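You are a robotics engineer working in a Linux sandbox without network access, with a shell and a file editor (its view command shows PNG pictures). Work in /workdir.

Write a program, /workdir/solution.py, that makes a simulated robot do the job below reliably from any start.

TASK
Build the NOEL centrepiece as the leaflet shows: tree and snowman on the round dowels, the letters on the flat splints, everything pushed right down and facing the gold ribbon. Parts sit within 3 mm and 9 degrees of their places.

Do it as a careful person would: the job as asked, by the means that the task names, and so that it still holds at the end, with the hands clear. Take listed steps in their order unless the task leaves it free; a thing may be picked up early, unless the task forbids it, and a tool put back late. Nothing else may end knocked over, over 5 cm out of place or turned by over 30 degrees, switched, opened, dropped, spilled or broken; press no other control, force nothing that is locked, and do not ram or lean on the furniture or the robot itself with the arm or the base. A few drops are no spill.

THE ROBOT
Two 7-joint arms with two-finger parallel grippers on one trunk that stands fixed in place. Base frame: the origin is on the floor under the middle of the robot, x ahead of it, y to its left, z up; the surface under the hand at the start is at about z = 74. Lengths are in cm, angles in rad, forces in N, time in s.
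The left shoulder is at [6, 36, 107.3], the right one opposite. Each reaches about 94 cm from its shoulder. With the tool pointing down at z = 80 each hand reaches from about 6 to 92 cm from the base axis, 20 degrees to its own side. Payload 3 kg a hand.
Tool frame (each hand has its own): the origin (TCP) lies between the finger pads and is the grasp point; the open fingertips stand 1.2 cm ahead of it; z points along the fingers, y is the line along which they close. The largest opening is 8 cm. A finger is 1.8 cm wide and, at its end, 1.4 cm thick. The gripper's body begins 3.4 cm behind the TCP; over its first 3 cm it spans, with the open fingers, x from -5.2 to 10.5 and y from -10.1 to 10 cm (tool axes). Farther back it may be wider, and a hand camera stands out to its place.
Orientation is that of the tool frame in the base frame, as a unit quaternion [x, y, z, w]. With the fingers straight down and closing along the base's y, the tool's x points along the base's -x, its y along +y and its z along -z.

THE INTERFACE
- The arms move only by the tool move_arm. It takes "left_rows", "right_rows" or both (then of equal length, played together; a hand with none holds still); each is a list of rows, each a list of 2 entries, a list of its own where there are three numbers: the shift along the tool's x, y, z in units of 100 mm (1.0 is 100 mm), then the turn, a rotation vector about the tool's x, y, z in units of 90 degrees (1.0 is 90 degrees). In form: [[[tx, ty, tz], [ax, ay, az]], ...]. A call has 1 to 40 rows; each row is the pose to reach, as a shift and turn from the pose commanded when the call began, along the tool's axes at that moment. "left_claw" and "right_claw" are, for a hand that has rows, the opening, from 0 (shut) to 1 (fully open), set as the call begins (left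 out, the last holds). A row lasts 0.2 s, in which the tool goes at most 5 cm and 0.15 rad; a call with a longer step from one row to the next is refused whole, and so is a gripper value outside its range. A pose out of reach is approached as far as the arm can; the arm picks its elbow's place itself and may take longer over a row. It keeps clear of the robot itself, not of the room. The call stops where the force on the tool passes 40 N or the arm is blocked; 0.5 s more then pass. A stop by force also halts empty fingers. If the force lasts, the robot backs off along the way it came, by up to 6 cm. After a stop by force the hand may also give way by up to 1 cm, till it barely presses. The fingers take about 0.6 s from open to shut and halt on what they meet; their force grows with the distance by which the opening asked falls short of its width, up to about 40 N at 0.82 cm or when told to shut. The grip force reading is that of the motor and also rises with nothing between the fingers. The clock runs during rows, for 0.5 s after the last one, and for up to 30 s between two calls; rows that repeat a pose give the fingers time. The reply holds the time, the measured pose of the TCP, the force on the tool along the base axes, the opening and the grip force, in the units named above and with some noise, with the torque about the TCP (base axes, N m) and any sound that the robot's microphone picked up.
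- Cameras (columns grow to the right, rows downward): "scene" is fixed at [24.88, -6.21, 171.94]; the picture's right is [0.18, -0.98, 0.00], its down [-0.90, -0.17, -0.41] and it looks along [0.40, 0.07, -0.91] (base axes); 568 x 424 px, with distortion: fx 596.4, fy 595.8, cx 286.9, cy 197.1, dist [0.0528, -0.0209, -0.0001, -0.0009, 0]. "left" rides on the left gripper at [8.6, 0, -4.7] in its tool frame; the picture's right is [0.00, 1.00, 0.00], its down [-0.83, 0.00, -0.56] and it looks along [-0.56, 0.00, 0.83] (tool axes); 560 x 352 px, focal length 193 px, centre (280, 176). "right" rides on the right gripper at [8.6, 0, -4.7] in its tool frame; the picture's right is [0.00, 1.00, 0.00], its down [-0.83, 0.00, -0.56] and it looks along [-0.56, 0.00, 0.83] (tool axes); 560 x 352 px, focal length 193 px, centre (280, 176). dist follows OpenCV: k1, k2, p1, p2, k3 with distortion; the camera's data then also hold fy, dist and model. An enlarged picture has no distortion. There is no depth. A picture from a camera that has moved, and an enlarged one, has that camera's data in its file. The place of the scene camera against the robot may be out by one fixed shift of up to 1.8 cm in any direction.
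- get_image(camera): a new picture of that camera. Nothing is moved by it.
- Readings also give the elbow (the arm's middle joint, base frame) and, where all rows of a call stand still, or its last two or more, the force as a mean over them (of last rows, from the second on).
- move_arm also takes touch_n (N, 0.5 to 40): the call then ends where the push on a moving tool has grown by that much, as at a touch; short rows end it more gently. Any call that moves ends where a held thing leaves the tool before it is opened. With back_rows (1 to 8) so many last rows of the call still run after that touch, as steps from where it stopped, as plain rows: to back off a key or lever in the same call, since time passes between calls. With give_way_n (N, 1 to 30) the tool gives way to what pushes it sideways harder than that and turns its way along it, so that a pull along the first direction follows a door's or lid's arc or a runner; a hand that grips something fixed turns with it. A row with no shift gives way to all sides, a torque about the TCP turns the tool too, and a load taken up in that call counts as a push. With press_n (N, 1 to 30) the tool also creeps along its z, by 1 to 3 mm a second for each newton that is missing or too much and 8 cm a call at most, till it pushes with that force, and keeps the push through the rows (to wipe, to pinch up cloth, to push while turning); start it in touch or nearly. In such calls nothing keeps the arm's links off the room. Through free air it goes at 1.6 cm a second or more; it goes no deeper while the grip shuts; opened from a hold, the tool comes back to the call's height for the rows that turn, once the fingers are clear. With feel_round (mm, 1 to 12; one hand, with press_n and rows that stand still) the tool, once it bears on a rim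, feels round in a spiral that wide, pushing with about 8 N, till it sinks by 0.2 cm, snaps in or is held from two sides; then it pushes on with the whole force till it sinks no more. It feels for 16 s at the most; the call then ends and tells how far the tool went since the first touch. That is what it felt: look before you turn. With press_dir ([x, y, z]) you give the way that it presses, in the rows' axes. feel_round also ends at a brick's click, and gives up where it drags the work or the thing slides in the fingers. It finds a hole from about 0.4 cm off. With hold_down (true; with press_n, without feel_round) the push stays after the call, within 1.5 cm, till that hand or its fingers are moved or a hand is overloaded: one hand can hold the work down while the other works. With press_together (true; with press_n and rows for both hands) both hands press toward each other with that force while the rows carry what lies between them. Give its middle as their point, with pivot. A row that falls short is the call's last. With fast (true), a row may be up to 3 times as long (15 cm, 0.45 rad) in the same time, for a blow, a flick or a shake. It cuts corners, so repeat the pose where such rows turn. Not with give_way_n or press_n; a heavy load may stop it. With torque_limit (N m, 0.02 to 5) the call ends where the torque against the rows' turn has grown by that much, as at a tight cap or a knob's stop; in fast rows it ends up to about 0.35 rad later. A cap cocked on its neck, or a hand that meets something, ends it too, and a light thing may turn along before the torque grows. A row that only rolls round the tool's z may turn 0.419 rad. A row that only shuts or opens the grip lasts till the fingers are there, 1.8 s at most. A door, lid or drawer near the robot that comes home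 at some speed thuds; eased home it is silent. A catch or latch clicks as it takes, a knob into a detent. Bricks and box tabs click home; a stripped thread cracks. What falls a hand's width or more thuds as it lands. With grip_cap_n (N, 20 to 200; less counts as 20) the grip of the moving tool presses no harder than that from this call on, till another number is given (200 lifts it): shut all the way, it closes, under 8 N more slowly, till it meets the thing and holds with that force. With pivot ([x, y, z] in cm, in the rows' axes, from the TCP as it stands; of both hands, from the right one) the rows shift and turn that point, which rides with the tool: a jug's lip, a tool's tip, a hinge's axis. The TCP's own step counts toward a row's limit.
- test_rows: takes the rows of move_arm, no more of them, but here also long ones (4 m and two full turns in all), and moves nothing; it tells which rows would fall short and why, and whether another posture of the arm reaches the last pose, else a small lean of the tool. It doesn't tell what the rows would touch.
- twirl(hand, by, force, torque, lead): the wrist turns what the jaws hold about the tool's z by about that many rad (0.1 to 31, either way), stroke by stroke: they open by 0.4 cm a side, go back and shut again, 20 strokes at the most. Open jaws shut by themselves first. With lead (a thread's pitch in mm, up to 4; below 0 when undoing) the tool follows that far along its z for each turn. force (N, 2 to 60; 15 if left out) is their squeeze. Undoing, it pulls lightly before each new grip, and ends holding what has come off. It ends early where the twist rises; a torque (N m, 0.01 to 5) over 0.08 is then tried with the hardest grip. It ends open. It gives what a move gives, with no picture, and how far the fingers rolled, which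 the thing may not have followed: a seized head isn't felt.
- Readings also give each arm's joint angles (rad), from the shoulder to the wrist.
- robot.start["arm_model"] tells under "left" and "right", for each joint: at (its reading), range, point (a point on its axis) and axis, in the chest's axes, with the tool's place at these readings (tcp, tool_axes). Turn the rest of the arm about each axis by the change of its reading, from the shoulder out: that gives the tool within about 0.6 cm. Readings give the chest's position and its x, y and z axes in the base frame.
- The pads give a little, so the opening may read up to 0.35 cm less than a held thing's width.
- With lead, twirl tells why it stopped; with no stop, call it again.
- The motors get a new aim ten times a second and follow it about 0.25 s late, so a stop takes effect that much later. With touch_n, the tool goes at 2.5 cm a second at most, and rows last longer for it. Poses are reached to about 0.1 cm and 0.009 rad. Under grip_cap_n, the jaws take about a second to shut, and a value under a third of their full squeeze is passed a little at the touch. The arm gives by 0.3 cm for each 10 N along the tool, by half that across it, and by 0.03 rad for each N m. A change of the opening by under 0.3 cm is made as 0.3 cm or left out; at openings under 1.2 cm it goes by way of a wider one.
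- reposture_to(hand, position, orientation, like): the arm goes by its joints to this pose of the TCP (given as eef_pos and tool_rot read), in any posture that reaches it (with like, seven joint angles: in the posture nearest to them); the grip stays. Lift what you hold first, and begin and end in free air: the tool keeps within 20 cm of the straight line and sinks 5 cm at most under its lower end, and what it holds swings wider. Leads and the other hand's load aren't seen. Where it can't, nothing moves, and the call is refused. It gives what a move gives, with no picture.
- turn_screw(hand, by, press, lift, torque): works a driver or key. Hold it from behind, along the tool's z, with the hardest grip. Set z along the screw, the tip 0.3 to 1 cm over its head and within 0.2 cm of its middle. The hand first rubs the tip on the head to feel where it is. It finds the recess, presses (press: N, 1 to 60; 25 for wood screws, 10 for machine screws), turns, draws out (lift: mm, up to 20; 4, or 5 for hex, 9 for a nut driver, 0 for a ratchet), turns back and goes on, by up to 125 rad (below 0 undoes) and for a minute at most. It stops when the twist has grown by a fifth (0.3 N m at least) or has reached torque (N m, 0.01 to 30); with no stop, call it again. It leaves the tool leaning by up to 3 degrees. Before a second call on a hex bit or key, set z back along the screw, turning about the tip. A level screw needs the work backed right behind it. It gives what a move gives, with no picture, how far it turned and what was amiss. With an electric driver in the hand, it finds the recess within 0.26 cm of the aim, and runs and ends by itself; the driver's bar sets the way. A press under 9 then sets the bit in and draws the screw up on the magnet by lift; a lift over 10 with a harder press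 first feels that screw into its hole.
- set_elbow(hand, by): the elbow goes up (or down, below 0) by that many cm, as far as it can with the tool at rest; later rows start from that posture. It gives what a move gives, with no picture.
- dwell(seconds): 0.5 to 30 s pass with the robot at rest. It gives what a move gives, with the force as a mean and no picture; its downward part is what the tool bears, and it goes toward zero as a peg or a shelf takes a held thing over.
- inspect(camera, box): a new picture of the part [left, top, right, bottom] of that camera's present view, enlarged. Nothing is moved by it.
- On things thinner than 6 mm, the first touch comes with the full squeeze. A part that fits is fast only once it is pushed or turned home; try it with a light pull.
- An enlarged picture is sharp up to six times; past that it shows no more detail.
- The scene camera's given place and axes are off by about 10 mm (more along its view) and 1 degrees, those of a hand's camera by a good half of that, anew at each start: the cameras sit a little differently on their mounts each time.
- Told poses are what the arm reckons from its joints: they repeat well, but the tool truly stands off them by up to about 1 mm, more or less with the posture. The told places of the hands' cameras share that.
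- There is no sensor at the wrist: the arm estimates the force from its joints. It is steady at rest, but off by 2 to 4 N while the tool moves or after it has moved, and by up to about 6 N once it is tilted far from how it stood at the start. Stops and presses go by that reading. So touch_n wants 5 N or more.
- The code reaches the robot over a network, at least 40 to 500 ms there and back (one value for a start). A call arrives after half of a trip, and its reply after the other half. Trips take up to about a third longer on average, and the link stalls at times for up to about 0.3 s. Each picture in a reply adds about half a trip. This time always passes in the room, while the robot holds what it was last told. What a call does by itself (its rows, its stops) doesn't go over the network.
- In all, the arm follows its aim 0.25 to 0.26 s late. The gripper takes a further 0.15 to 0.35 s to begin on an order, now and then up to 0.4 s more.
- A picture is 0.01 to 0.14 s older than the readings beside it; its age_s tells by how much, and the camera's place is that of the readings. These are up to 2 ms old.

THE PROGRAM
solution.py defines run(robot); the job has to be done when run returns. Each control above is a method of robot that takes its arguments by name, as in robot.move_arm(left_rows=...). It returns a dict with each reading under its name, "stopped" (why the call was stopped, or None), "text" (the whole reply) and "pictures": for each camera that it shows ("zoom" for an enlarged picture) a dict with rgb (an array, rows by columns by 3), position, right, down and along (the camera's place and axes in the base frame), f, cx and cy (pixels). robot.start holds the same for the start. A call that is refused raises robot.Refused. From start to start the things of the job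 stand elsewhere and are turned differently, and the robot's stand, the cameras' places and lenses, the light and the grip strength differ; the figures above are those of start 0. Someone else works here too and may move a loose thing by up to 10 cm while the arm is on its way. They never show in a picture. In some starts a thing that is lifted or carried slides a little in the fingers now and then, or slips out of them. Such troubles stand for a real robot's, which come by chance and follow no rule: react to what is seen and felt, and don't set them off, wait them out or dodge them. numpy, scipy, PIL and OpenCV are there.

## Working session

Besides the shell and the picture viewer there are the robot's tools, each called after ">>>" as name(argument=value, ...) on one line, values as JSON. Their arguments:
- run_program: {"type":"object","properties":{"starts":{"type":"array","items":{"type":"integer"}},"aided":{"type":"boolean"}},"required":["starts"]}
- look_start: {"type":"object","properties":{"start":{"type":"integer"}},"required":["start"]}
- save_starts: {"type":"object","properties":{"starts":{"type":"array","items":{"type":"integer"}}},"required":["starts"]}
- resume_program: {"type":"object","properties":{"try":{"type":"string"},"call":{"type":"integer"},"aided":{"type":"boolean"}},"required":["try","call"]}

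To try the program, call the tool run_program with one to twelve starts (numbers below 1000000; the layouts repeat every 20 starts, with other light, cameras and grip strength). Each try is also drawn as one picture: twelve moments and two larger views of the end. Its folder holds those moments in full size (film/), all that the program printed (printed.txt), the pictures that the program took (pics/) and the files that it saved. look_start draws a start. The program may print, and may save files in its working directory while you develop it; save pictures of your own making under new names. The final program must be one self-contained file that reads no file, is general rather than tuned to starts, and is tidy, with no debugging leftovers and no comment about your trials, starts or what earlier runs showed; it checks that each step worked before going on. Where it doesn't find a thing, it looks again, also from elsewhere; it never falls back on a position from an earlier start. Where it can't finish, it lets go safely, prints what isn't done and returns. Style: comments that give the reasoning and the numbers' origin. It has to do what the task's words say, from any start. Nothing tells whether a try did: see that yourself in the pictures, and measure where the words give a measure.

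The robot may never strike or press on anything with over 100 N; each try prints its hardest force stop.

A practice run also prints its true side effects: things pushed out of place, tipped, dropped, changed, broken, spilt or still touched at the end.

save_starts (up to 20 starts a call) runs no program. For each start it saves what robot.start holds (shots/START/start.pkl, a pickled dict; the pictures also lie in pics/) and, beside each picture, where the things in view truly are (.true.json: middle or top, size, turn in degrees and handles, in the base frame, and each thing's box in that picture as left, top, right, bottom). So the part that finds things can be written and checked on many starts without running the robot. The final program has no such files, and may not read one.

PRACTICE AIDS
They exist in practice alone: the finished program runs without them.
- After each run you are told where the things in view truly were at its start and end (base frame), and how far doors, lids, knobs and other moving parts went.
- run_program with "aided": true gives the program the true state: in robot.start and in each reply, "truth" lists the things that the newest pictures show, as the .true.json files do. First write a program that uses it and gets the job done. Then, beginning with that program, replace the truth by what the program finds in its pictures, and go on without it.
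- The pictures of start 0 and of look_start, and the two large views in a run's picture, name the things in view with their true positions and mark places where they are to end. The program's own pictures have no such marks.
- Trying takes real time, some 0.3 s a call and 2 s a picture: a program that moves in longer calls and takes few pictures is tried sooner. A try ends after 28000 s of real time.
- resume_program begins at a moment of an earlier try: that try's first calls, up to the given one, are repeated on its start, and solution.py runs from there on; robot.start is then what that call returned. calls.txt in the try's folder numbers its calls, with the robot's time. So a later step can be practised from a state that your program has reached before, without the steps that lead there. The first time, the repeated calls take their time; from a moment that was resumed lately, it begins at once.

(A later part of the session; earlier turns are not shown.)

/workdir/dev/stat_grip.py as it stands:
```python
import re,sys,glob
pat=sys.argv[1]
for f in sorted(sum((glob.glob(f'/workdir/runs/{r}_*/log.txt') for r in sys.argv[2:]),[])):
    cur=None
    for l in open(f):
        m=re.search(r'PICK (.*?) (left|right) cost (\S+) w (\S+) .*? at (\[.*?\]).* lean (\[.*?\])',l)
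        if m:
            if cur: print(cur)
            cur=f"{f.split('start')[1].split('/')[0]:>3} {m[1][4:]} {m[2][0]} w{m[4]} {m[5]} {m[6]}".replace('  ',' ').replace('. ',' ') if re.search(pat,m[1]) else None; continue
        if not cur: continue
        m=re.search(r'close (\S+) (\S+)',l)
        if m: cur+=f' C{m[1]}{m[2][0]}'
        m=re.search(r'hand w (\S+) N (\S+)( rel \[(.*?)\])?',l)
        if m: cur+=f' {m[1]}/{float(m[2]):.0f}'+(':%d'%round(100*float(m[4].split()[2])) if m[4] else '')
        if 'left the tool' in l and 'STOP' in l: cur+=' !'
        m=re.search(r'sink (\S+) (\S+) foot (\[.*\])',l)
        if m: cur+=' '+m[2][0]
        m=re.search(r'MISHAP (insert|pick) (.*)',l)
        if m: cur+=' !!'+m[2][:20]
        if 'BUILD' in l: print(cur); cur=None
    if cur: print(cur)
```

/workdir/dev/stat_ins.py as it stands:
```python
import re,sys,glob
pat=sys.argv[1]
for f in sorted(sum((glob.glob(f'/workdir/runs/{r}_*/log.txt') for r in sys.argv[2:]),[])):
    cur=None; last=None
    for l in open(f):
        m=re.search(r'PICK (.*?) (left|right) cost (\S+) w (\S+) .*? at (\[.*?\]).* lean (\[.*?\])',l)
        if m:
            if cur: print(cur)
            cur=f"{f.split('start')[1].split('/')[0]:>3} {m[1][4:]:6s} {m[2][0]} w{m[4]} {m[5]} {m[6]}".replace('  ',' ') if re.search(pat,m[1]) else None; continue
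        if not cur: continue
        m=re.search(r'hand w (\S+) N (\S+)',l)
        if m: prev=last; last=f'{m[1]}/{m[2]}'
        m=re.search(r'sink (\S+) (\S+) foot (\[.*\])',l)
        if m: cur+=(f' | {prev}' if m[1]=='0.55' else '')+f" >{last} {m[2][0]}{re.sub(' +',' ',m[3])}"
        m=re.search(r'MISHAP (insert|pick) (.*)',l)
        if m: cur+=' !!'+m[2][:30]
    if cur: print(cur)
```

>>> run_program(starts=[22,28,34,36,23,31,33,35])

```text
start 22: the program ran to its end; ended at 644 s after 603 calls; force stops 0; side effects: none; picture: runs/043_start22/film.png
truly, at the start (base frame, cm): round bamboo dowel middle [59.1, 18.9, 80.4], turned -90.0 degrees; round bamboo dowel middle [59.1, 15.0, 80.4], turned -90.0 degrees; flat bamboo splint middle [39.3, 14.0, 76.5], turned -90.0 degrees; largest green tree tier middle [50.8, 9.0, 75.9], turned -90.0 degrees; large green tree tier middle [50.8, 17.0, 75.9], turned -90.0 degrees; small green tree tier middle [34.0, 22.7, 75.9], turned -115.0 degrees; smallest green tree tier middle [42.8, 8.8, 75.9], turned -90.0 degrees; gold tree star middle [59.2, 7.0, 77.1], turned -90.0 degrees; snowman body middle [57.5, -28.0, 77.1], turned -166.0 degrees; snowman head middle [44.6, -39.7, 76.6], turned -12.0 degrees; black snowman hat middle [61.9, -39.1, 75.9], turned 73.0 degrees; red letter n middle [52.6, -44.1, 78.0], turned 139.0 degrees; red letter o middle [43.1, -33.2, 78.0], turned -147.0 degrees; red letter e middle [35.9, -44.2, 78.0], turned -106.0 degrees; red letter l middle [53.8, -34.3, 78.0], turned -16.0 degrees; white foam plinth middle [45.8, -10.0, 76.3], turned -90.0 degrees
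truly, at the end (base frame, cm): round bamboo dowel middle [59.1, 18.9, 80.4], turned -90.0 degrees; round bamboo dowel middle [59.1, 15.0, 80.4], turned -90.0 degrees; flat bamboo splint middle [42.2, -19.1, 77.2], turned -90.0 degrees; flat bamboo splint middle [39.3, 19.2, 76.5], turned -90.0 degrees; flat bamboo splint middle [39.3, 16.6, 76.5], turned -90.0 degrees; flat bamboo splint middle [39.3, 14.0, 76.5], turned -90.0 degrees; largest green tree tier middle [50.8, 9.0, 75.9], turned -90.0 degrees; large green tree tier middle [50.8, 17.0, 75.9], turned -90.0 degrees; small green tree tier middle [34.0, 22.7, 75.9], turned -115.0 degrees; smallest green tree tier middle [42.8, 8.8, 75.9], turned -90.0 degrees; gold tree star middle [59.2, 7.0, 77.1], turned -90.0 degrees; snowman body middle [57.5, -28.0, 77.1], turned -166.0 degrees; snowman head middle [44.6, -39.7, 76.6], turned -12.0 degrees; black snowman hat middle [61.9, -39.1, 75.9], turned 73.0 degrees; red letter n middle [52.6, -44.1, 78.0], turned 139.0 degrees; red letter o middle [43.1, -33.2, 78.0], turned -147.0 degrees
squash 0.15
seated 0 steps 2 aims 1
seated 1 steps 2 aims 1
seated 2 steps 2 aims 1
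seated 3 steps 2 aims 1
seated 4 steps 2 aims 1
seated 5 steps 2 aims 1
Not done: the tree's dowel, the snowman's dowel, the largest tier, the large tier, the small tier, the smallest tier, the star, the body, the head, the hat, the O's splint, the N's splint, the E's splint, the N, the O, the E

start 28: the program ran to its end; ended at 743 s after 602 calls; force stops 0; side effects: none; picture: runs/043_start28/film.png
truly, at the start (base frame, cm): round bamboo dowel middle [64.1, 33.9, 80.4], turned -90.0 degrees; round bamboo dowel middle [64.1, 30.0, 80.4], turned -90.0 degrees; flat bamboo splint middle [44.3, 36.8, 76.5], turned -90.0 degrees; flat bamboo splint middle [44.3, 29.0, 76.5], turned -90.0 degrees; largest green tree tier middle [55.8, 24.0, 75.9], turned -90.0 degrees; large green tree tier middle [37.6, 37.6, 75.6], turned -125.0 degrees; small green tree tier middle [50.5, 37.4, 75.9], turned -5.0 degrees; smallest green tree tier middle [48.7, 28.5, 75.9], turned -139.0 degrees; gold tree star middle [63.8, 0.1, 77.1], turned -12.0 degrees; snowman body middle [62.9, -11.2, 77.1], turned -11.0 degrees; snowman head middle [68.8, -24.8, 76.6], turned 114.0 degrees; black snowman hat middle [47.2, -30.6, 75.9], turned 18.0 degrees; red letter n middle [61.0, -30.3, 78.0], turned 162.0 degrees; red letter o middle [46.3, -15.4, 78.0], turned -90.0 degrees; red letter e middle [53.4, -28.4, 78.0], turned 179.0 degrees; red letter l middle [54.6, -13.5, 78.0], turned 141.0 degrees
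truly, at the end (base frame, cm): round bamboo dowel middle [64.1, 33.9, 80.4], turned -90.0 degrees; round bamboo dowel middle [64.1, 30.0, 80.4], turned -90.0 degrees; flat bamboo splint middle [47.1, -4.1, 77.2], turned -90.0 degrees; flat bamboo splint middle [44.3, 34.2, 76.5], turned -90.0 degrees; flat bamboo splint middle [44.3, 31.6, 76.5], turned -90.0 degrees; flat bamboo splint middle [44.3, 29.0, 76.5], turned -90.0 degrees; largest green tree tier middle [55.8, 24.0, 75.9], turned -90.0 degrees; large green tree tier middle [37.6, 37.6, 75.6], turned -125.0 degrees; small green tree tier middle [50.5, 37.4, 75.9], turned -5.0 degrees; smallest green tree tier middle [48.7, 28.5, 75.9], turned -139.0 degrees; gold tree star middle [63.8, 0.1, 77.1], turned -12.0 degrees; snowman body middle [62.9, -11.2, 77.1], turned -11.0 degrees; snowman head middle [68.8, -24.8, 76.6], turned 114.0 degrees; black snowman hat middle [47.2, -30.6, 75.9], turned 18.0 degrees; red letter n middle [61.0, -30.3, 78.0], turned 162.0 degrees; red letter o middle [46.3, -15.4, 78.0], turned -90.0 degrees
squash 0.15
seated 0 steps 2 aims 1
seated 1 steps 2 aims 1
seated 2 steps 2 aims 1
seated 3 steps 2 aims 1
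seated 4 steps 2 aims 1
seated 5 steps 2 aims 1
Not done: the tree's dowel, the snowman's dowel, the largest tier, the large tier, the small tier, the smallest tier, the star, the body, the head, the hat, the O's splint, the N's splint, the E's splint, the N, the O, the E

start 34: the program ran to its end; ended at 633 s after 592 calls; force stops 0; side effects: none; picture: runs/043_start34/film.png
truly, at the start (base frame, cm): round bamboo dowel middle [59.1, 23.9, 80.4], turned -90.0 degrees; round bamboo dowel middle [59.3, 20.1, 80.4], turned -90.0 degrees; flat bamboo splint middle [39.3, 26.8, 76.5], turned -90.0 degrees; flat bamboo splint middle [39.3, 24.2, 76.5], turned -90.0 degrees; flat bamboo splint middle [39.3, 21.6, 76.5], turned -90.0 degrees; flat bamboo splint middle [39.3, 19.0, 76.5], turned -90.0 degrees; largest green tree tier middle [50.8, 14.0, 75.9], turned -90.0 degrees; large green tree tier middle [51.3, 29.8, 75.9], turned -5.0 degrees; small green tree tier middle [34.9, 33.9, 75.6], turned 168.0 degrees; smallest green tree tier middle [43.0, 17.1, 75.9], turned 124.0 degrees; gold tree star middle [59.2, 12.0, 77.1], turned -90.0 degrees; snowman body middle [56.9, -20.4, 77.1], turned 35.0 degrees; snowman head middle [55.4, -30.5, 76.6], turned 100.0 degrees; black snowman hat middle [57.0, -40.7, 75.9], turned 121.0 degrees; red letter n middle [56.6, -35.5, 78.0], turned -6.0 degrees; red letter o middle [40.9, -23.6, 78.0], turned -177.0 degrees
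truly, at the end (base frame, cm): round bamboo dowel middle [59.1, 23.9, 80.4], turned -90.0 degrees; round bamboo dowel middle [59.3, 20.1, 80.4], turned -90.0 degrees; flat bamboo splint middle [42.1, -14.1, 77.2], turned -90.0 degrees; flat bamboo splint middle [39.3, 24.2, 76.5], turned -90.0 degrees; flat bamboo splint middle [39.3, 21.6, 76.5], turned -90.0 degrees; flat bamboo splint middle [39.3, 19.0, 76.5], turned -90.0 degrees; largest green tree tier middle [50.8, 14.0, 75.9], turned -90.0 degrees; large green tree tier middle [51.3, 29.8, 75.9], turned -5.0 degrees; small green tree tier middle [34.9, 33.9, 75.6], turned 168.0 degrees; smallest green tree tier middle [43.0, 17.1, 75.9], turned 124.0 degrees; gold tree star middle [59.2, 12.0, 77.1], turned -90.0 degrees; snowman body middle [56.9, -20.4, 77.1], turned 35.0 degrees; snowman head middle [55.4, -30.5, 76.6], turned 100.0 degrees; black snowman hat middle [57.0, -40.7, 75.9], turned 121.0 degrees; red letter n middle [56.6, -35.5, 78.0], turned -6.0 degrees; red letter o middle [40.9, -23.6, 78.0], turned -177.0 degrees
squash 0.15
seated 0 steps 2 aims 1
seated 1 steps 2 aims 1
seated 2 steps 2 aims 1
seated 3 steps 2 aims 1
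seated 4 steps 2 aims 1
seated 5 steps 2 aims 1
Not done: the tree's dowel, the snowman's dowel, the largest tier, the large tier, the small tier, the smallest tier, the star, the body, the head, the hat, the O's splint, the N's splint, the E's splint, the N, the O, the E

start 36: the program ran to its end; ended at 1432 s after 927 calls; force stops 1, the hardest at 40 N; side effects: none; picture: runs/043_start36/film.png
truly, at the start (base frame, cm): round bamboo dowel middle [64.1, 23.9, 80.4], turned -90.0 degrees; round bamboo dowel middle [64.1, 20.0, 80.4], turned -90.0 degrees; flat bamboo splint middle [44.3, 26.8, 76.5], turned -90.0 degrees; flat bamboo splint middle [44.3, 24.2, 76.5], turned -90.0 degrees; flat bamboo splint middle [44.3, 21.6, 76.5], turned -90.0 degrees; flat bamboo splint middle [44.3, 19.0, 76.5], turned -90.0 degrees; largest green tree tier middle [53.6, 17.9, 75.9], turned -1.0 degrees; large green tree tier middle [51.4, 28.0, 75.9], turned -5.0 degrees; small green tree tier middle [59.5, 32.2, 75.9], turned 141.0 degrees; smallest green tree tier middle [47.8, 13.8, 75.9], turned -90.0 degrees; gold tree star middle [64.2, 12.0, 77.1], turned -90.0 degrees; snowman body middle [61.7, -15.3, 77.1], turned 67.0 degrees; snowman head middle [61.7, -38.4, 76.6], turned 112.0 degrees; black snowman hat middle [50.4, -39.8, 75.9], turned -27.0 degrees; red letter n middle [55.2, -35.2, 78.0], turned 95.0 degrees; red letter o middle [46.3, -25.3, 78.0], turned -90.0 degrees
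truly, at the end (base frame, cm): round bamboo dowel middle [64.1, 23.9, 80.4], turned -90.0 degrees; round bamboo dowel middle [64.1, 20.0, 80.4], turned -90.0 degrees; flat bamboo splint middle [46.5, -13.7, 77.8], turned -156.0 degrees; flat bamboo splint middle [44.3, 24.2, 76.5], turned -90.0 degrees; flat bamboo splint middle [44.3, 21.6, 76.5], turned -90.0 degrees; flat bamboo splint middle [44.3, 19.0, 76.5], turned -90.0 degrees; largest green tree tier middle [53.6, 17.9, 75.9], turned -1.0 degrees; large green tree tier middle [51.4, 28.0, 75.9], turned -5.0 degrees; small green tree tier middle [59.5, 32.2, 75.9], turned 141.0 degrees; smallest green tree tier middle [47.8, 13.8, 75.9], turned -90.0 degrees; gold tree star middle [64.2, 12.0, 77.1], turned -90.0 degrees; snowman body middle [61.7, -15.3, 77.1], turned 67.0 degrees; snowman head middle [61.7, -38.4, 76.6], turned 112.0 degrees; black snowman hat middle [50.4, -39.8, 75.9], turned -27.0 degrees; red letter n middle [55.2, -35.2, 78.0], turned 95.0 degrees; red letter o middle [62.9, -29.9, 78.0], turned -135.0 degrees
squash 0.15
seated 0 steps 3 aims 1
seated 1 steps 2 aims 1
seated 2 steps 2 aims 1
seated 3 steps 2 aims 1
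back it is not in the hand
the L it is not in the hand
the L the L's splint is not in its place
the L: it is off its place and leaning
the L it is not on its seat
the L it is not in the hand
Not done: the tree's dowel, the snowman's dowel, the largest tier, the large tier, the small tier, the smallest tier, the star, the body, the head, the hat, the O's splint, the N's splint, the E's splint, the L's splint, the N, the L, the O, the E

start 23: the program crashed; ended at 236 s after 202 calls; force stops 0; side effects: none; picture: runs/043_start23/film.png
truly, at the start (base frame, cm): round bamboo dowel middle [74.1, 33.9, 80.4], turned -90.0 degrees; round bamboo dowel middle [74.3, 30.1, 80.4], turned -90.0 degrees; flat bamboo splint middle [54.3, 36.8, 76.5], turned -90.0 degrees; flat bamboo splint middle [54.3, 34.2, 76.5], turned -90.0 degrees; flat bamboo splint middle [54.3, 31.6, 76.5], turned -90.0 degrees; flat bamboo splint middle [54.3, 29.0, 76.5], turned -90.0 degrees; largest green tree tier middle [65.8, 24.0, 75.9], turned -90.0 degrees; large green tree tier middle [77.1, 40.0, 75.9], turned 179.0 degrees; small green tree tier middle [49.9, 31.8, 75.9], turned 159.0 degrees; smallest green tree tier middle [57.5, 25.7, 75.9], turned -25.0 degrees; gold tree star middle [74.2, 22.0, 77.1], turned -90.0 degrees; snowman body middle [75.4, -7.6, 77.1], turned 138.0 degrees; snowman head middle [56.0, -22.4, 76.6], turned 146.0 degrees; black snowman hat middle [70.5, -27.1, 75.9], turned -113.0 degrees; red letter n middle [64.8, -24.3, 78.0], turned -90.0 degrees; red letter o middle [56.3, -15.3, 78.0], turned -90.0 degrees
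truly, at the end (base frame, cm): round bamboo dowel middle [74.1, 33.9, 80.4], turned -90.0 degrees; round bamboo dowel middle [74.3, 30.1, 80.4], turned -90.0 degrees; flat bamboo splint middle [57.2, -4.0, 77.2], turned -90.0 degrees; flat bamboo splint middle [54.3, 34.2, 76.5], turned -90.0 degrees; flat bamboo splint middle [54.3, 31.6, 76.5], turned -90.0 degrees; flat bamboo splint middle [54.3, 29.0, 76.5], turned -90.0 degrees; largest green tree tier middle [65.8, 24.0, 75.9], turned -90.0 degrees; large green tree tier middle [77.1, 40.0, 75.9], turned 179.0 degrees; small green tree tier middle [49.9, 31.8, 75.9], turned 159.0 degrees; smallest green tree tier middle [57.5, 25.7, 75.9], turned -25.0 degrees; gold tree star middle [74.2, 22.0, 77.1], turned -90.0 degrees; snowman body middle [75.4, -7.6, 77.1], turned 138.0 degrees; snowman head middle [56.0, -22.4, 76.6], turned 146.0 degrees; red letter n middle [64.8, -24.3, 78.0], turned -90.0 degrees; red letter o middle [56.3, -15.3, 78.0], turned -90.0 degrees; red letter e middle [58.9, -31.8, 78.0], turned -113.0 degrees
squash 0.22
seated 0 steps 2 aims 1
Traceback (most recent call last):
  File "solution.py", line 2196, in run
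    job.work()
    ~~~~~~~~^^
  File "solution.py", line 2067, in work
    if self.build():
       ~~~~~~~~~~^^
  File "solution.py", line 2220, in build
    try: self.pick(plan); self.set_down(plan)
         ~~~~~~~~~^^^^^^
  File "solution.py", line 2132, in g
    try: r=f(self,*a,**k)
           ~^^^^^^^^^^^^^
  File "solution.py", line 2131, in g
    if before: before(self,*a,**k)
               ~~~~~~^^^^^^^^^^^^^
  File "solution.py", line 2153, in <lambda>
    wrapm(Job,'pick',None,lambda s,p: log('PICK',say(p),'q',p.arm.joints))
                                                 ~~~^^^
  File "solution.py", line 2144, in say
    g=p.grip.tool; y,l=yaw_and_lean(p.goal@g); y0,l0=yaw_and_lean(p.start@g)
      ^^^^^^
AttributeError: 'NoneType' object has no attribute 'grip'

start 31: the program ran to its end; ended at 675 s after 595 calls; force stops 0; side effects: none; picture: runs/043_start31/film.png
truly, at the start (base frame, cm): round bamboo dowel middle [59.1, 28.9, 80.4], turned -90.0 degrees; round bamboo dowel middle [59.3, 25.1, 80.4], turned -90.0 degrees; flat bamboo splint middle [39.3, 31.8, 76.5], turned -90.0 degrees; flat bamboo splint middle [39.3, 29.2, 76.5], turned -90.0 degrees; flat bamboo splint middle [39.3, 26.6, 76.5], turned -90.0 degrees; flat bamboo splint middle [39.3, 24.0, 76.5], turned -90.0 degrees; largest green tree tier middle [50.8, 19.0, 75.9], turned -90.0 degrees; large green tree tier middle [34.9, 16.2, 75.9], turned 63.0 degrees; small green tree tier middle [62.8, 33.5, 75.9], turned -44.0 degrees; smallest green tree tier middle [47.0, 24.6, 75.9], turned 89.0 degrees; gold tree star middle [59.2, 17.0, 77.1], turned -90.0 degrees; snowman body middle [57.9, -12.0, 77.1], turned 65.0 degrees; snowman head middle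 [59.4, -25.1, 76.6], turned -146.0 degrees; black snowman hat middle [60.7, -31.1, 75.9], turned -90.0 degrees; red letter n middle [49.8, -29.4, 78.0], turned -90.0 degrees; red letter o middle [45.2, -21.0, 78.0], turned -26.0 degrees
truly, at the end (base frame, cm): round bamboo dowel middle [59.1, 28.9, 80.4], turned -90.0 degrees; round bamboo dowel middle [59.3, 25.1, 80.4], turned -90.0 degrees; flat bamboo splint middle [39.3, 31.8, 76.5], turned -90.0 degrees; flat bamboo splint middle [39.3, 29.2, 76.5], turned -90.0 degrees; flat bamboo splint middle [39.3, 26.6, 76.5], turned -90.0 degrees; flat bamboo splint middle [42.2, -9.1, 77.2], turned -90.0 degrees; largest green tree tier middle [50.8, 19.0, 75.9], turned -90.0 degrees; large green tree tier middle [34.9, 16.2, 75.9], turned 63.0 degrees; small green tree tier middle [62.8, 33.5, 75.9], turned -44.0 degrees; smallest green tree tier middle [47.0, 24.6, 75.9], turned 89.0 degrees; gold tree star middle [59.2, 17.0, 77.1], turned -90.0 degrees; snowman body middle [57.9, -12.0, 77.1], turned 65.0 degrees; snowman head middle [59.4, -25.1, 76.6], turned -146.0 degrees; black snowman hat middle [60.7, -31.1, 75.9], turned -90.0 degrees; red letter n middle [49.8, -29.4, 78.0], turned -90.0 degrees; red letter o middle [45.2, -21.0, 78.0], turned -26.0 degrees
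squash 0.22
seated 0 steps 2 aims 1
seated 1 steps 2 aims 1
seated 2 steps 2 aims 1
seated 3 steps 2 aims 1
seated 4 steps 2 aims 1
seated 5 steps 2 aims 1
Not done: the tree's dowel, the snowman's dowel, the largest tier, the large tier, the small tier, the smallest tier, the star, the body, the head, the hat, the O's splint, the N's splint, the E's splint, the N, the O, the E

start 33: the program ran to its end; ended at 707 s after 607 calls; force stops 0; side effects: none; picture: runs/043_start33/film.png
truly, at the start (base frame, cm): round bamboo dowel middle [64.1, 23.9, 80.4], turned -90.0 degrees; round bamboo dowel middle [64.1, 20.0, 80.4], turned -90.0 degrees; largest green tree tier middle [55.8, 14.0, 75.9], turned -90.0 degrees; large green tree tier middle [37.5, 17.1, 75.6], turned 152.0 degrees; small green tree tier middle [49.9, 20.6, 75.9], turned -111.0 degrees; smallest green tree tier middle [60.8, -11.0, 75.9], turned 170.0 degrees; gold tree star middle [64.2, 12.0, 77.1], turned -90.0 degrees; snowman body middle [61.6, -16.9, 77.1], turned -154.0 degrees; snowman head middle [60.1, -37.6, 76.6], turned -92.0 degrees; black snowman hat middle [66.7, -36.0, 75.9], turned -94.0 degrees; red letter n middle [48.3, -40.1, 78.0], turned -42.0 degrees; red letter o middle [44.5, -29.0, 78.0], turned 24.0 degrees; red letter e middle [42.0, -40.6, 78.0], turned 27.0 degrees; red letter l middle [57.0, -27.0, 78.0], turned 116.0 degrees; centrepiece leaflet middle [82.2, -1.7, 87.3], turned -84.0 degrees; centrepiece work board middle [53.8, -5.0, 75.6], turned -90.0 degrees
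truly, at the end (base frame, cm): round bamboo dowel middle [64.1, 23.9, 80.4], turned -90.0 degrees; round bamboo dowel middle [64.1, 20.0, 80.4], turned -90.0 degrees; flat bamboo splint middle [44.3, 26.8, 76.5], turned -90.0 degrees; flat bamboo splint middle [44.3, 24.2, 76.5], turned -90.0 degrees; flat bamboo splint middle [44.3, 21.6, 76.5], turned -90.0 degrees; flat bamboo splint middle [47.2, -14.1, 77.2], turned -90.0 degrees; largest green tree tier middle [55.8, 14.0, 75.9], turned -90.0 degrees; large green tree tier middle [37.5, 17.1, 75.6], turned 152.0 degrees; small green tree tier middle [49.9, 20.6, 75.9], turned -111.0 degrees; smallest green tree tier middle [60.8, -11.0, 75.9], turned 170.0 degrees; gold tree star middle [64.2, 12.0, 77.1], turned -90.0 degrees; snowman body middle [61.6, -16.9, 77.1], turned -154.0 degrees; snowman head middle [60.1, -37.6, 76.6], turned -92.0 degrees; black snowman hat middle [66.7, -36.0, 75.9], turned -94.0 degrees; red letter n middle [48.3, -40.1, 78.0], turned -42.0 degrees; red letter o middle [44.5, -29.0, 78.0], turned 24.0 degrees
squash 0.22
seated 0 steps 2 aims 1
seated 1 steps 2 aims 1
seated 2 steps 2 aims 1
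seated 3 steps 2 aims 1
back it is not in the hand
seated 4 steps 2 aims 1
seated 5 steps 1 aims 0
Not done: the tree's dowel, the snowman's dowel, the largest tier, the large tier, the small tier, the smallest tier, the star, the body, the head, the hat, the O's splint, the N's splint, the E's splint, the N, the O, the E

start 35: the program ran to its end; ended at 760 s after 474 calls; force stops 0; side effects: none; picture: runs/043_start35/film.png
truly, at the start (base frame, cm): round bamboo dowel middle [59.1, 23.9, 80.4], turned -90.0 degrees; round bamboo dowel middle [59.3, 20.1, 80.4], turned -90.0 degrees; flat bamboo splint middle [39.3, 19.0, 76.5], turned -90.0 degrees; largest green tree tier middle [53.2, 18.2, 75.9], turned -155.0 degrees; large green tree tier middle [36.2, 32.6, 75.9], turned -103.0 degrees; small green tree tier middle [58.2, 31.9, 75.9], turned 52.0 degrees; smallest green tree tier middle [42.8, 18.8, 75.9], turned -93.0 degrees; gold tree star middle [59.2, 12.0, 77.1], turned -90.0 degrees; snowman body middle [57.1, -20.9, 77.1], turned 24.0 degrees; snowman head middle [51.7, -41.4, 76.6], turned 33.0 degrees; black snowman hat middle [64.6, -36.3, 75.7], turned 57.0 degrees; red letter n middle [49.8, -34.4, 78.0], turned -90.0 degrees; red letter o middle [44.0, -29.3, 78.0], turned -67.0 degrees; red letter e middle [40.7, -39.1, 78.0], turned -94.0 degrees; red letter l middle [49.8, -25.2, 78.0], turned -90.0 degrees; white foam plinth middle [45.8, -5.0, 76.3], turned -90.0 degrees
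truly, at the end (base frame, cm): round bamboo dowel middle [59.1, 23.9, 80.4], turned -90.0 degrees; round bamboo dowel middle [59.3, 20.1, 80.4], turned -90.0 degrees; flat bamboo splint middle [42.2, -14.1, 77.2], turned -89.0 degrees; flat bamboo splint middle [39.3, 24.2, 76.5], turned -90.0 degrees; flat bamboo splint middle [39.3, 21.6, 76.5], turned -90.0 degrees; flat bamboo splint middle [39.3, 19.0, 76.5], turned -90.0 degrees; largest green tree tier middle [53.2, 18.2, 75.9], turned -155.0 degrees; large green tree tier middle [36.2, 32.6, 75.9], turned -103.0 degrees; small green tree tier middle [58.2, 31.9, 75.9], turned 52.0 degrees; smallest green tree tier middle [42.8, 18.8, 75.9], turned -93.0 degrees; gold tree star middle [59.2, 12.0, 77.1], turned -90.0 degrees; snowman body middle [57.1, -20.9, 77.1], turned 24.0 degrees; snowman head middle [51.7, -41.4, 76.6], turned 33.0 degrees; black snowman hat middle [64.6, -36.3, 75.7], turned 57.0 degrees; red letter n middle [49.8, -34.4, 78.0], turned -90.0 degrees; red letter o middle [44.0, -29.3, 78.0], turned -67.0 degrees
squash 0.22
seated 0 steps 2 aims 1
seated 1 steps 2 aims 1
seated 2 steps 2 aims 1
back stopped in row 2 (right hand): the force on the tool changed by as much as was asked; the commanded pose now lies on the row's line, as far along as the tool got
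seated 3 steps 1 aims 0
seated 4 steps 1 aims 0
seated 5 steps 1 aims 0
Not done: the tree's dowel, the snowman's dowel, the largest tier, the large tier, the small tier, the smallest tier, the star, the body, the head, the hat, the O's splint, the N's splint, the E's splint, the N, the O, the E
```

```bash
cd /workdir/dev; python3 stat_ins.py 'the L$' 043 | tail -50; python3 stat_grip.py 'the L$' 043 | tail -50
```

```text
 31 L   r w1.6 [0. 1.4 5.2] [ 0. -0.] | 1.42/2.6 >1.4/2.0 T[0.01 0.03 0.22] >1.48/4.3 T[ 0.02 -0.03 0.84]
 31 L   r w2.0 [0. 1.4 5.3] [-0. -0.]
 31 L   r w1.6 [0. 1.4 5.2] [-0. 12.] | 1.37/3.1 >1.33/2.3 T[ 0.01 -0.04 0.21] >1.37/2.6 T[ 0.04 -0.04 0.91]
 31 L   r w2.0 [0. 1.4 5.3] [-0. -0.]
 31 L   r w1.6 [0. 1.4 5.2] [ 0. -0.] | 1.42/2.0 >1.42/1.7 T[-0.02 -0.05 0.26] >1.48/3.8 T[ 0.01 -0.08 0.9 ]
 31 L   r w2.0 [0. 1.4 5.3] [-0. -0.]
 31 L   r w1.6 [0. 1.4 5.2] [-0. 12.] | 1.42/2.0 >1.42/2.0 T[ 0.05 -0.02 0.21] >1.48/3.1 T[ 0. -0.11 0.32]
 31 L   r w2.0 [0. 1.4 5.3] [-0. 0.]
 31 L   r w1.6 [0. 1.4 5.2] [-0. 12.] | 1.42/2.3 >1.4/1.8 T[-0. -0.08 0.19] >1.48/4.0 T[ 0.01 -0.12 0.56]
 33 L   r w1.6 [0. 1.4 5.2] [ 0. -0.] | 1.44/1.7 >1.44/2.6 T[-0.01 -0.12 0.23] >1.48/3.5 T[-0.03 -0.04 0.62]
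 33 L   r w2.0 [0. 1.4 5.3] [-0. 0.]
 33 L   r w1.6 [0. 1.4 5.2] [ 0. -0.] | 1.44/1.6 >1.48/3.2 T[ 0.06 -0.13 0.21] >1.48/3.7 T[ 0.09 -0.05 0.4 ]
 33 L   r w2.0 [0. 1.4 5.3] [-0. 0.]
 33 L   r w1.6 [0. 1.4 5.2] [ 0. -0.] | 1.44/2.4 >1.48/3.4 T[ 0.03 -0.06 0.17] >1.48/2.9 T[ 0.01 -0.04 0.37]
 33 L   r w2.0 [0. 1.4 5.3] [-0. 0.]
 33 L   r w1.6 [0. 1.4 5.2] [ 0. -0.] | 1.44/2.2 >1.48/3.3 T[ 0.02 -0.05 0.21] >1.48/2.8 T[ 0.01 -0.06 0.6 ]
 33 L   r w2.0 [0. 1.4 5.3] [-0. 0.] !!it is not in the hand !!it is not in the hand
 33 L   r w2.0 [-0.  2.1 1.3] [-1. 0.] | 1.44/2.7 >1.48/3.9 T[-0.02 -0.02 0.03] >1.48/4.1 T[ 0.02 -0.06 0.51]
 33 L   r w2.0 [0. 1.4 5.3] [-1. -0.]
 34 L   r w1.6 [0. 1.4 5.2] [ 0. -12.] | 1.48/1.8 >1.48/1.0 T[-0.03 -0.07 0.11] >1.48/2.1 T[-0.02 -0.01 0.46]
 34 L   r w2.0 [0. 1.4 5.3] [-0. -0.]
 34 L   r w1.6 [0. 1.4 5.2] [ 0. -0.] | 1.52/1.8 >1.52/1.6 T[-0.04 -0.04 -0.05] >1.52/0.7 T[-0. -0.03 0.07]
 34 L   r w2.0 [0. 1.4 5.3] [-0. -0.]
 34 L   r w1.6 [0. 1.4 5.2] [ 0. -0.] | 1.52/1.5 >1.52/1.4 T[-0.06 0.03 0.04] >1.52/1.0 T[-0.08 0. 0.07]
 34 L   r w2.0 [0. 1.4 5.3] [-0. -0.]
 34 L   r w1.6 [0. 1.4 5.2] [ 0. -0.] | 1.52/1.3 >1.52/1.5 T[0.03 0.05 0.02] >1.48/1.7 T[-0.01 0.06 0.1 ]
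 34 L   r w2.0 [0. 1.4 5.3] [-0. -0.]
 34 L   r w1.6 [0. 1.4 5.2] [ 0. -0.] | 1.52/1.2 >1.52/1.7 T[ 0.01 0.04 -0.03] >1.48/1.1 T[-0.04 0.02 0.09]
 34 L   r w2.0 [0. 1.4 5.3] [-0. -0.]
 34 L   r w1.6 [0. 1.4 5.2] [ 0. -0.] | 1.52/2.1 >1.52/1.5 T[-0.03 0.07 0.08] >1.48/1.4 T[-0.02 0.04 0.07]
 35 L   r w1.6 [0. 1.4 5.2] [ 0. -0.] | 1.49/1.6 >1.49/1.6 T[-0. -0.07 -0.03] >1.49/1.7 T[-0. -0.03 0.12]
 35 L   r w2.0 [0. 1.4 5.3] [-0. -0.]
 35 L   r w1.6 [0. 1.4 5.2] [ 0. -0.] | 1.46/2.0 >1.43/1.4 T[-0.02 0.02 0.23] >1.49/2.3 T[ 0.07 -0.01 0.54]
 35 L   r w2.0 [0. 1.4 5.3] [-0. 0.]
 35 L   r w1.6 [0. 1.4 5.2] [ 0. -0.] | 1.43/1.8 >1.4/1.1 T[ 0. -0.04 0.25] >1.46/2.8 T[-0.04 -0.17 0.75]
 35 L   r w2.0 [0. 1.4 5.3] [-0. -0.]
 35 L   r w2.0 [0. 1.4 5.3] [-0. -0.]
 35 L   r w2.0 [0. 1.4 5.3] [-0. -0.]
 36 L   r w1.6 [0. 1.4 5.2] [ 0. -0.] | 1.54/1.5 >1.54/1.7 T[ 0.03 0.07 -0.09] >1.5/1.2 T[-0.06 0.06 0.09]
 36 L   r w2.0 [0. 1.4 5.3] [-0. -0.]
 36 L   r w1.6 [0. 1.4 5.2] [ 0. -0.] | 1.5/1.9 >1.5/1.4 T[0.06 0.03 0. ] >1.47/1.3 T[0.01 0.01 0.06]
 36 L   r w2.0 [0. 1.4 5.3] [-0. -0.]
 36 L   r w1.6 [0. 1.4 5.2] [ 0. -0.] | 1.54/1.3 >1.54/1.7 T[ 0. 0.01 -0. ] >1.5/1.2 T[-0.01 0.04 0.09]
 36 L   r w2.0 [0. 1.4 5.3] [-0. -0.]
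 36 L   r w1.6 [0. 1.4 5.2] [ 0. -0.] | 1.54/1.2 >1.54/1.4 T[ 0.03 -0.02 0. ] >1.38/22.3 T[-0. -0.1 0.16]
 36 L   r w2.0 [0. 1.4 5.3] [-0. -0.]
 36 L   r w1.6 [0.7 1.4 5.2] [0. 0.]
 36 L   r w1.6 [0.3 1.4 2.7] [ -4. -15.]
 36 L   r w1.6 [0. 1.4 5.2] [ -0. -58.] !!the L's splint is not in its p
 36 L   r w4.4 [-0.3 0.  0.8] [-0. -0.]
 31 L r w1.6 [0 1.4 5.2] [ 0 -0.] ! C1.38T 1.39/1:3 1.39/2:5 1.4/2:7 1.42/3:7 1.4/2:-2 T 1.48/4:-75 T
 31 L r w2.0 [0 1.4 5.3] [-0 -0.] C1.75T 1.62/2:1 1.6/2:2 1.6/2:0
 31 L r w1.6 [0 1.4 5.2] [-0 12.] ! C1.38T 1.37/3:-5 1.37/2:-3 1.35/2:-2 1.37/3:-2 1.33/2:-15 T 1.37/3:-74 T
 31 L r w2.0 [0 1.4 5.3] [-0 -0.] ! C1.75T 1.78/2:-4 1.76/1:-1 1.78/1:12
 31 L r w1.6 [0 1.4 5.2] [ 0 -0.] C1.38T 1.42/2:-25 1.42/2:-25 1.42/2:-20 1.42/2:-20 1.42/2:-39 T 1.48/4:-101 T
 31 L r w2.0 [0 1.4 5.3] [-0 -0.] C1.75T 1.64/3:0 1.6/2:-2 1.6/3:-2
 31 L r w1.6 [0 1.4 5.2] [-0 12.] ! C1.38T 1.4/1:1 1.42/2:2 1.42/2:12 1.42/2:11 1.42/2:8 T 1.48/3:-19 T
 31 L r w2.0 [0 1.4 5.3] [-0 0.] C1.75T 1.73/2:-5 1.73/2:-8 1.73/1:-1
 31 L r w1.6 [0 1.4 5.2] [-0 12.] C1.38T 1.42/3:-22 1.42/2:-20 ! 1.4/2:-16 1.42/2:-16 1.4/2:-22 T 1.48/4:-57 T
 33 L r w1.6 [0 1.4 5.2] [ 0 -0.] C1.38T 1.44/2:-1 1.44/2:-1 1.44/2:3 1.44/2:8 1.44/3:-6 T 1.48/4:-55 T
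 33 L r w2.0 [0 1.4 5.3] [-0 0.] C1.75T 1.78/2:-2 1.81/2:0 1.78/1:15
 33 L r w1.6 [0 1.4 5.2] [ 0 -0.] C1.38T 1.44/2:5 1.44/2:4 1.44/2:10 1.44/2:10 1.48/3:3 T 1.48/4:-21 T
 33 L r w2.0 [0 1.4 5.3] [-0 0.] C1.75T 1.59/2:-6 1.59/2:-7 1.59/2:-7
 33 L r w1.6 [0 1.4 5.2] [ 0 -0.] C1.38T 1.44/2:10 1.44/2:10 1.44/2:15 1.44/2:17 1.48/3:6 T 1.48/3:-16 T
 33 L r w2.0 [0 1.4 5.3] [-0 0.] C1.75T 1.78/2:1 1.74/2:9 1.78/2:32 !
 33 L r w1.6 [0 1.4 5.2] [ 0 -0.] C1.38T 1.44/2:7 1.44/2:6 1.44/2:9 1.44/2:14 1.48/3:-10 T 1.48/3:-46 T
 33 L r w2.0 [0 1.4 5.3] [-0 0.] C1.75T 1.81/1:3 1.78/0 !!it is not in the han !!it is not in the han
 33 L r w2.0 [-0  2.1 1.3] [-1 0.] C1.75T 1.81/4:5 1.81/4:6 1.81/4:5 1.78/2:54 ! ! 1.78/2:51 C1.38T 1.44/3:40 1.44/3:64 1.44/3:66 1.48/4:75 T 1.48/4:34 T
 33 L r w2.0 [0 1.4 5.3] [-1 -0.] ! C1.75T 1.66/2:-3 1.66/2:1 1.66/2:3
 34 L r w1.6 [0 1.4 5.2] [ 0 -12.] C1.45T 1.48/2:-3 1.48/2:-2 1.48/2:1 1.48/2:1 1.48/1:1 T 1.48/2:-40 T
 34 L r w2.0 [0 1.4 5.3] [-0 -0.] C1.75T 1.7/1:-3 1.74/2:10 1.74/1:24
 34 L r w1.6 [0 1.4 5.2] [ 0 -0.] C1.45T 1.52/1:-2 1.52/2:-1 1.52/2:5 1.52/2:5 1.52/2:2 T 1.52/1:-3 T
 34 L r w2.0 [0 1.4 5.3] [-0 -0.] C1.75T 1.81/2:4 1.78/1:22 1.85/3:35
 34 L r w1.6 [0 1.4 5.2] [ 0 -0.] C1.45T 1.52/2:2 1.52/2:2 1.52/2:9 1.52/2:9 1.52/1:8 T 1.52/1:5 T
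 34 L r w2.0 [0 1.4 5.3] [-0 -0.] C1.75T 1.78/1:2 1.81/1:3 1.78/2:21
 34 L r w1.6 [0 1.4 5.2] [ 0 -0.] C1.45T 1.52/2:6 1.52/2:6 1.48/2:13 1.52/1:13 1.52/2:14 T 1.48/2:5 T
 34 L r w2.0 [0 1.4 5.3] [-0 -0.] C1.75T 1.74/2:1 1.78/2:9 1.74/2:24
 34 L r w1.6 [0 1.4 5.2] [ 0 -0.] ! C1.45T 1.52/1:6 1.52/1:6 1.52/1:17 1.52/1:18 1.52/2:18 T 1.48/1:10 T
 34 L r w2.0 [0 1.4 5.3] [-0 -0.] C1.75T 1.7/2:7 1.7/1:21 1.78/1:152
 34 L r w1.6 [0 1.4 5.2] [ 0 -0.] ! C1.45T 1.48/1:9 1.52/2:10 1.52/1:13 1.52/2:13 1.52/2:14 T 1.48/1:11 T
 35 L r w1.6 [0 1.4 5.2] [ 0 -0.] C1.38T 1.46/1:-2 1.46/2:-2 1.46/2:3 1.49/2:3 1.49/2:2 T 1.49/2:-5 T
 35 L r w2.0 [0 1.4 5.3] [-0 -0.] C1.75T 1.81/2:-1 1.81/2:10 1.89/3:22
 35 L r w1.6 [0 1.4 5.2] [ 0 -0.] C1.38T 1.46/2:7 1.46/2:7 1.46/2:11 1.46/2:11 1.43/1:-4 T 1.49/2:-42 T
 35 L r w2.0 [0 1.4 5.3] [-0 0.] C1.75T 1.81/2:-2 1.81/2:5 1.81/1:20
 35 L r w1.6 [0 1.4 5.2] [ 0 -0.] C1.38T 1.43/2:-4 1.43/2:-13 1.43/2:-10 1.43/2:-10 1.4/1:-36 T ! 1.46/3:-85 T
 35 L r w2.0 [0 1.4 5.3] [-0 -0.] C1.75T 1.81/1:-3 1.51/20:-2 1.51/21:-4 1.51/21:-32
 35 L r w2.0 [0 1.4 5.3] [-0 -0.] C1.75T 1.86/2:5 1.84/2:18 1.89/3:28
 35 L r w2.0 [0 1.4 5.3] [-0 -0.] C1.75T 1.81/2:3 1.81/2:21 1.81/2:35
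 36 L r w1.6 [0 1.4 5.2] [ 0 -0.] ! C1.45T 1.54/1:7 1.54/2:7 1.54/1:12 1.54/2:13 1.54/2:13 T 1.5/1:-2 T
 36 L r w2.0 [0 1.4 5.3] [-0 -0.] ! C1.75T 1.86/2:2 1.89/3:15 1.86/2:28
 36 L r w1.6 [0 1.4 5.2] [ 0 -0.] ! C1.45T 1.47/1:8 1.5/1:8 1.5/2:14 1.5/2:14 1.5/1:14 T 1.47/1:11 T
 36 L r w2.0 [0 1.4 5.3] [-0 -0.] C1.75T 1.79/2:0 1.79/1:15 1.79/2:29
 36 L r w1.6 [0 1.4 5.2] [ 0 -0.] C1.45T 1.54/2:8 1.54/2:8 1.5/1:19 1.54/1:20 1.54/2:19 T 1.5/1:13 T
 36 L r w2.0 [0 1.4 5.3] [-0 -0.] C1.75T 1.79/1:-3 ! 1.79/1:16 1.86/4:27
 36 L r w1.6 [0 1.4 5.2] [ 0 -0.] C1.45T 1.54/1:-3 1.54/1:-3 1.54/1:4 1.54/1:5 1.54/1:4 T 1.38/22:-10 T
 36 L r w2.0 [0 1.4 5.3] [-0 -0.] C1.75T 1.5/17:6 1.5/17:6 1.79/0
 36 L r w1.6 [0.7 1.4 5.2] [0 0.] C1.38T 1.47/2:2 1.47/2:2 1.54/3:14
 36 L r w1.6 [0.3 1.4 2.7] [ -4 -15.] C1.38T 1.44/2:9 1.44/2:9 1.44/2:9 1.44/2:11 C1.45T 1.47/0
 36 L r w1.6 [0 1.4 5.2] [ -0 -58.] C1.45T 1.47/2:-1 1.47/2:0 ! !!the L's splint is no 1.47/2:8 C1.25T
 36 L r w4.4 [-0.3 0  0.8] [-0 -0.] C3.55T 3.58/2:1 3.58/2:2 3.58/2:2 3.58/2:1 C1.45T 1.47/0
```

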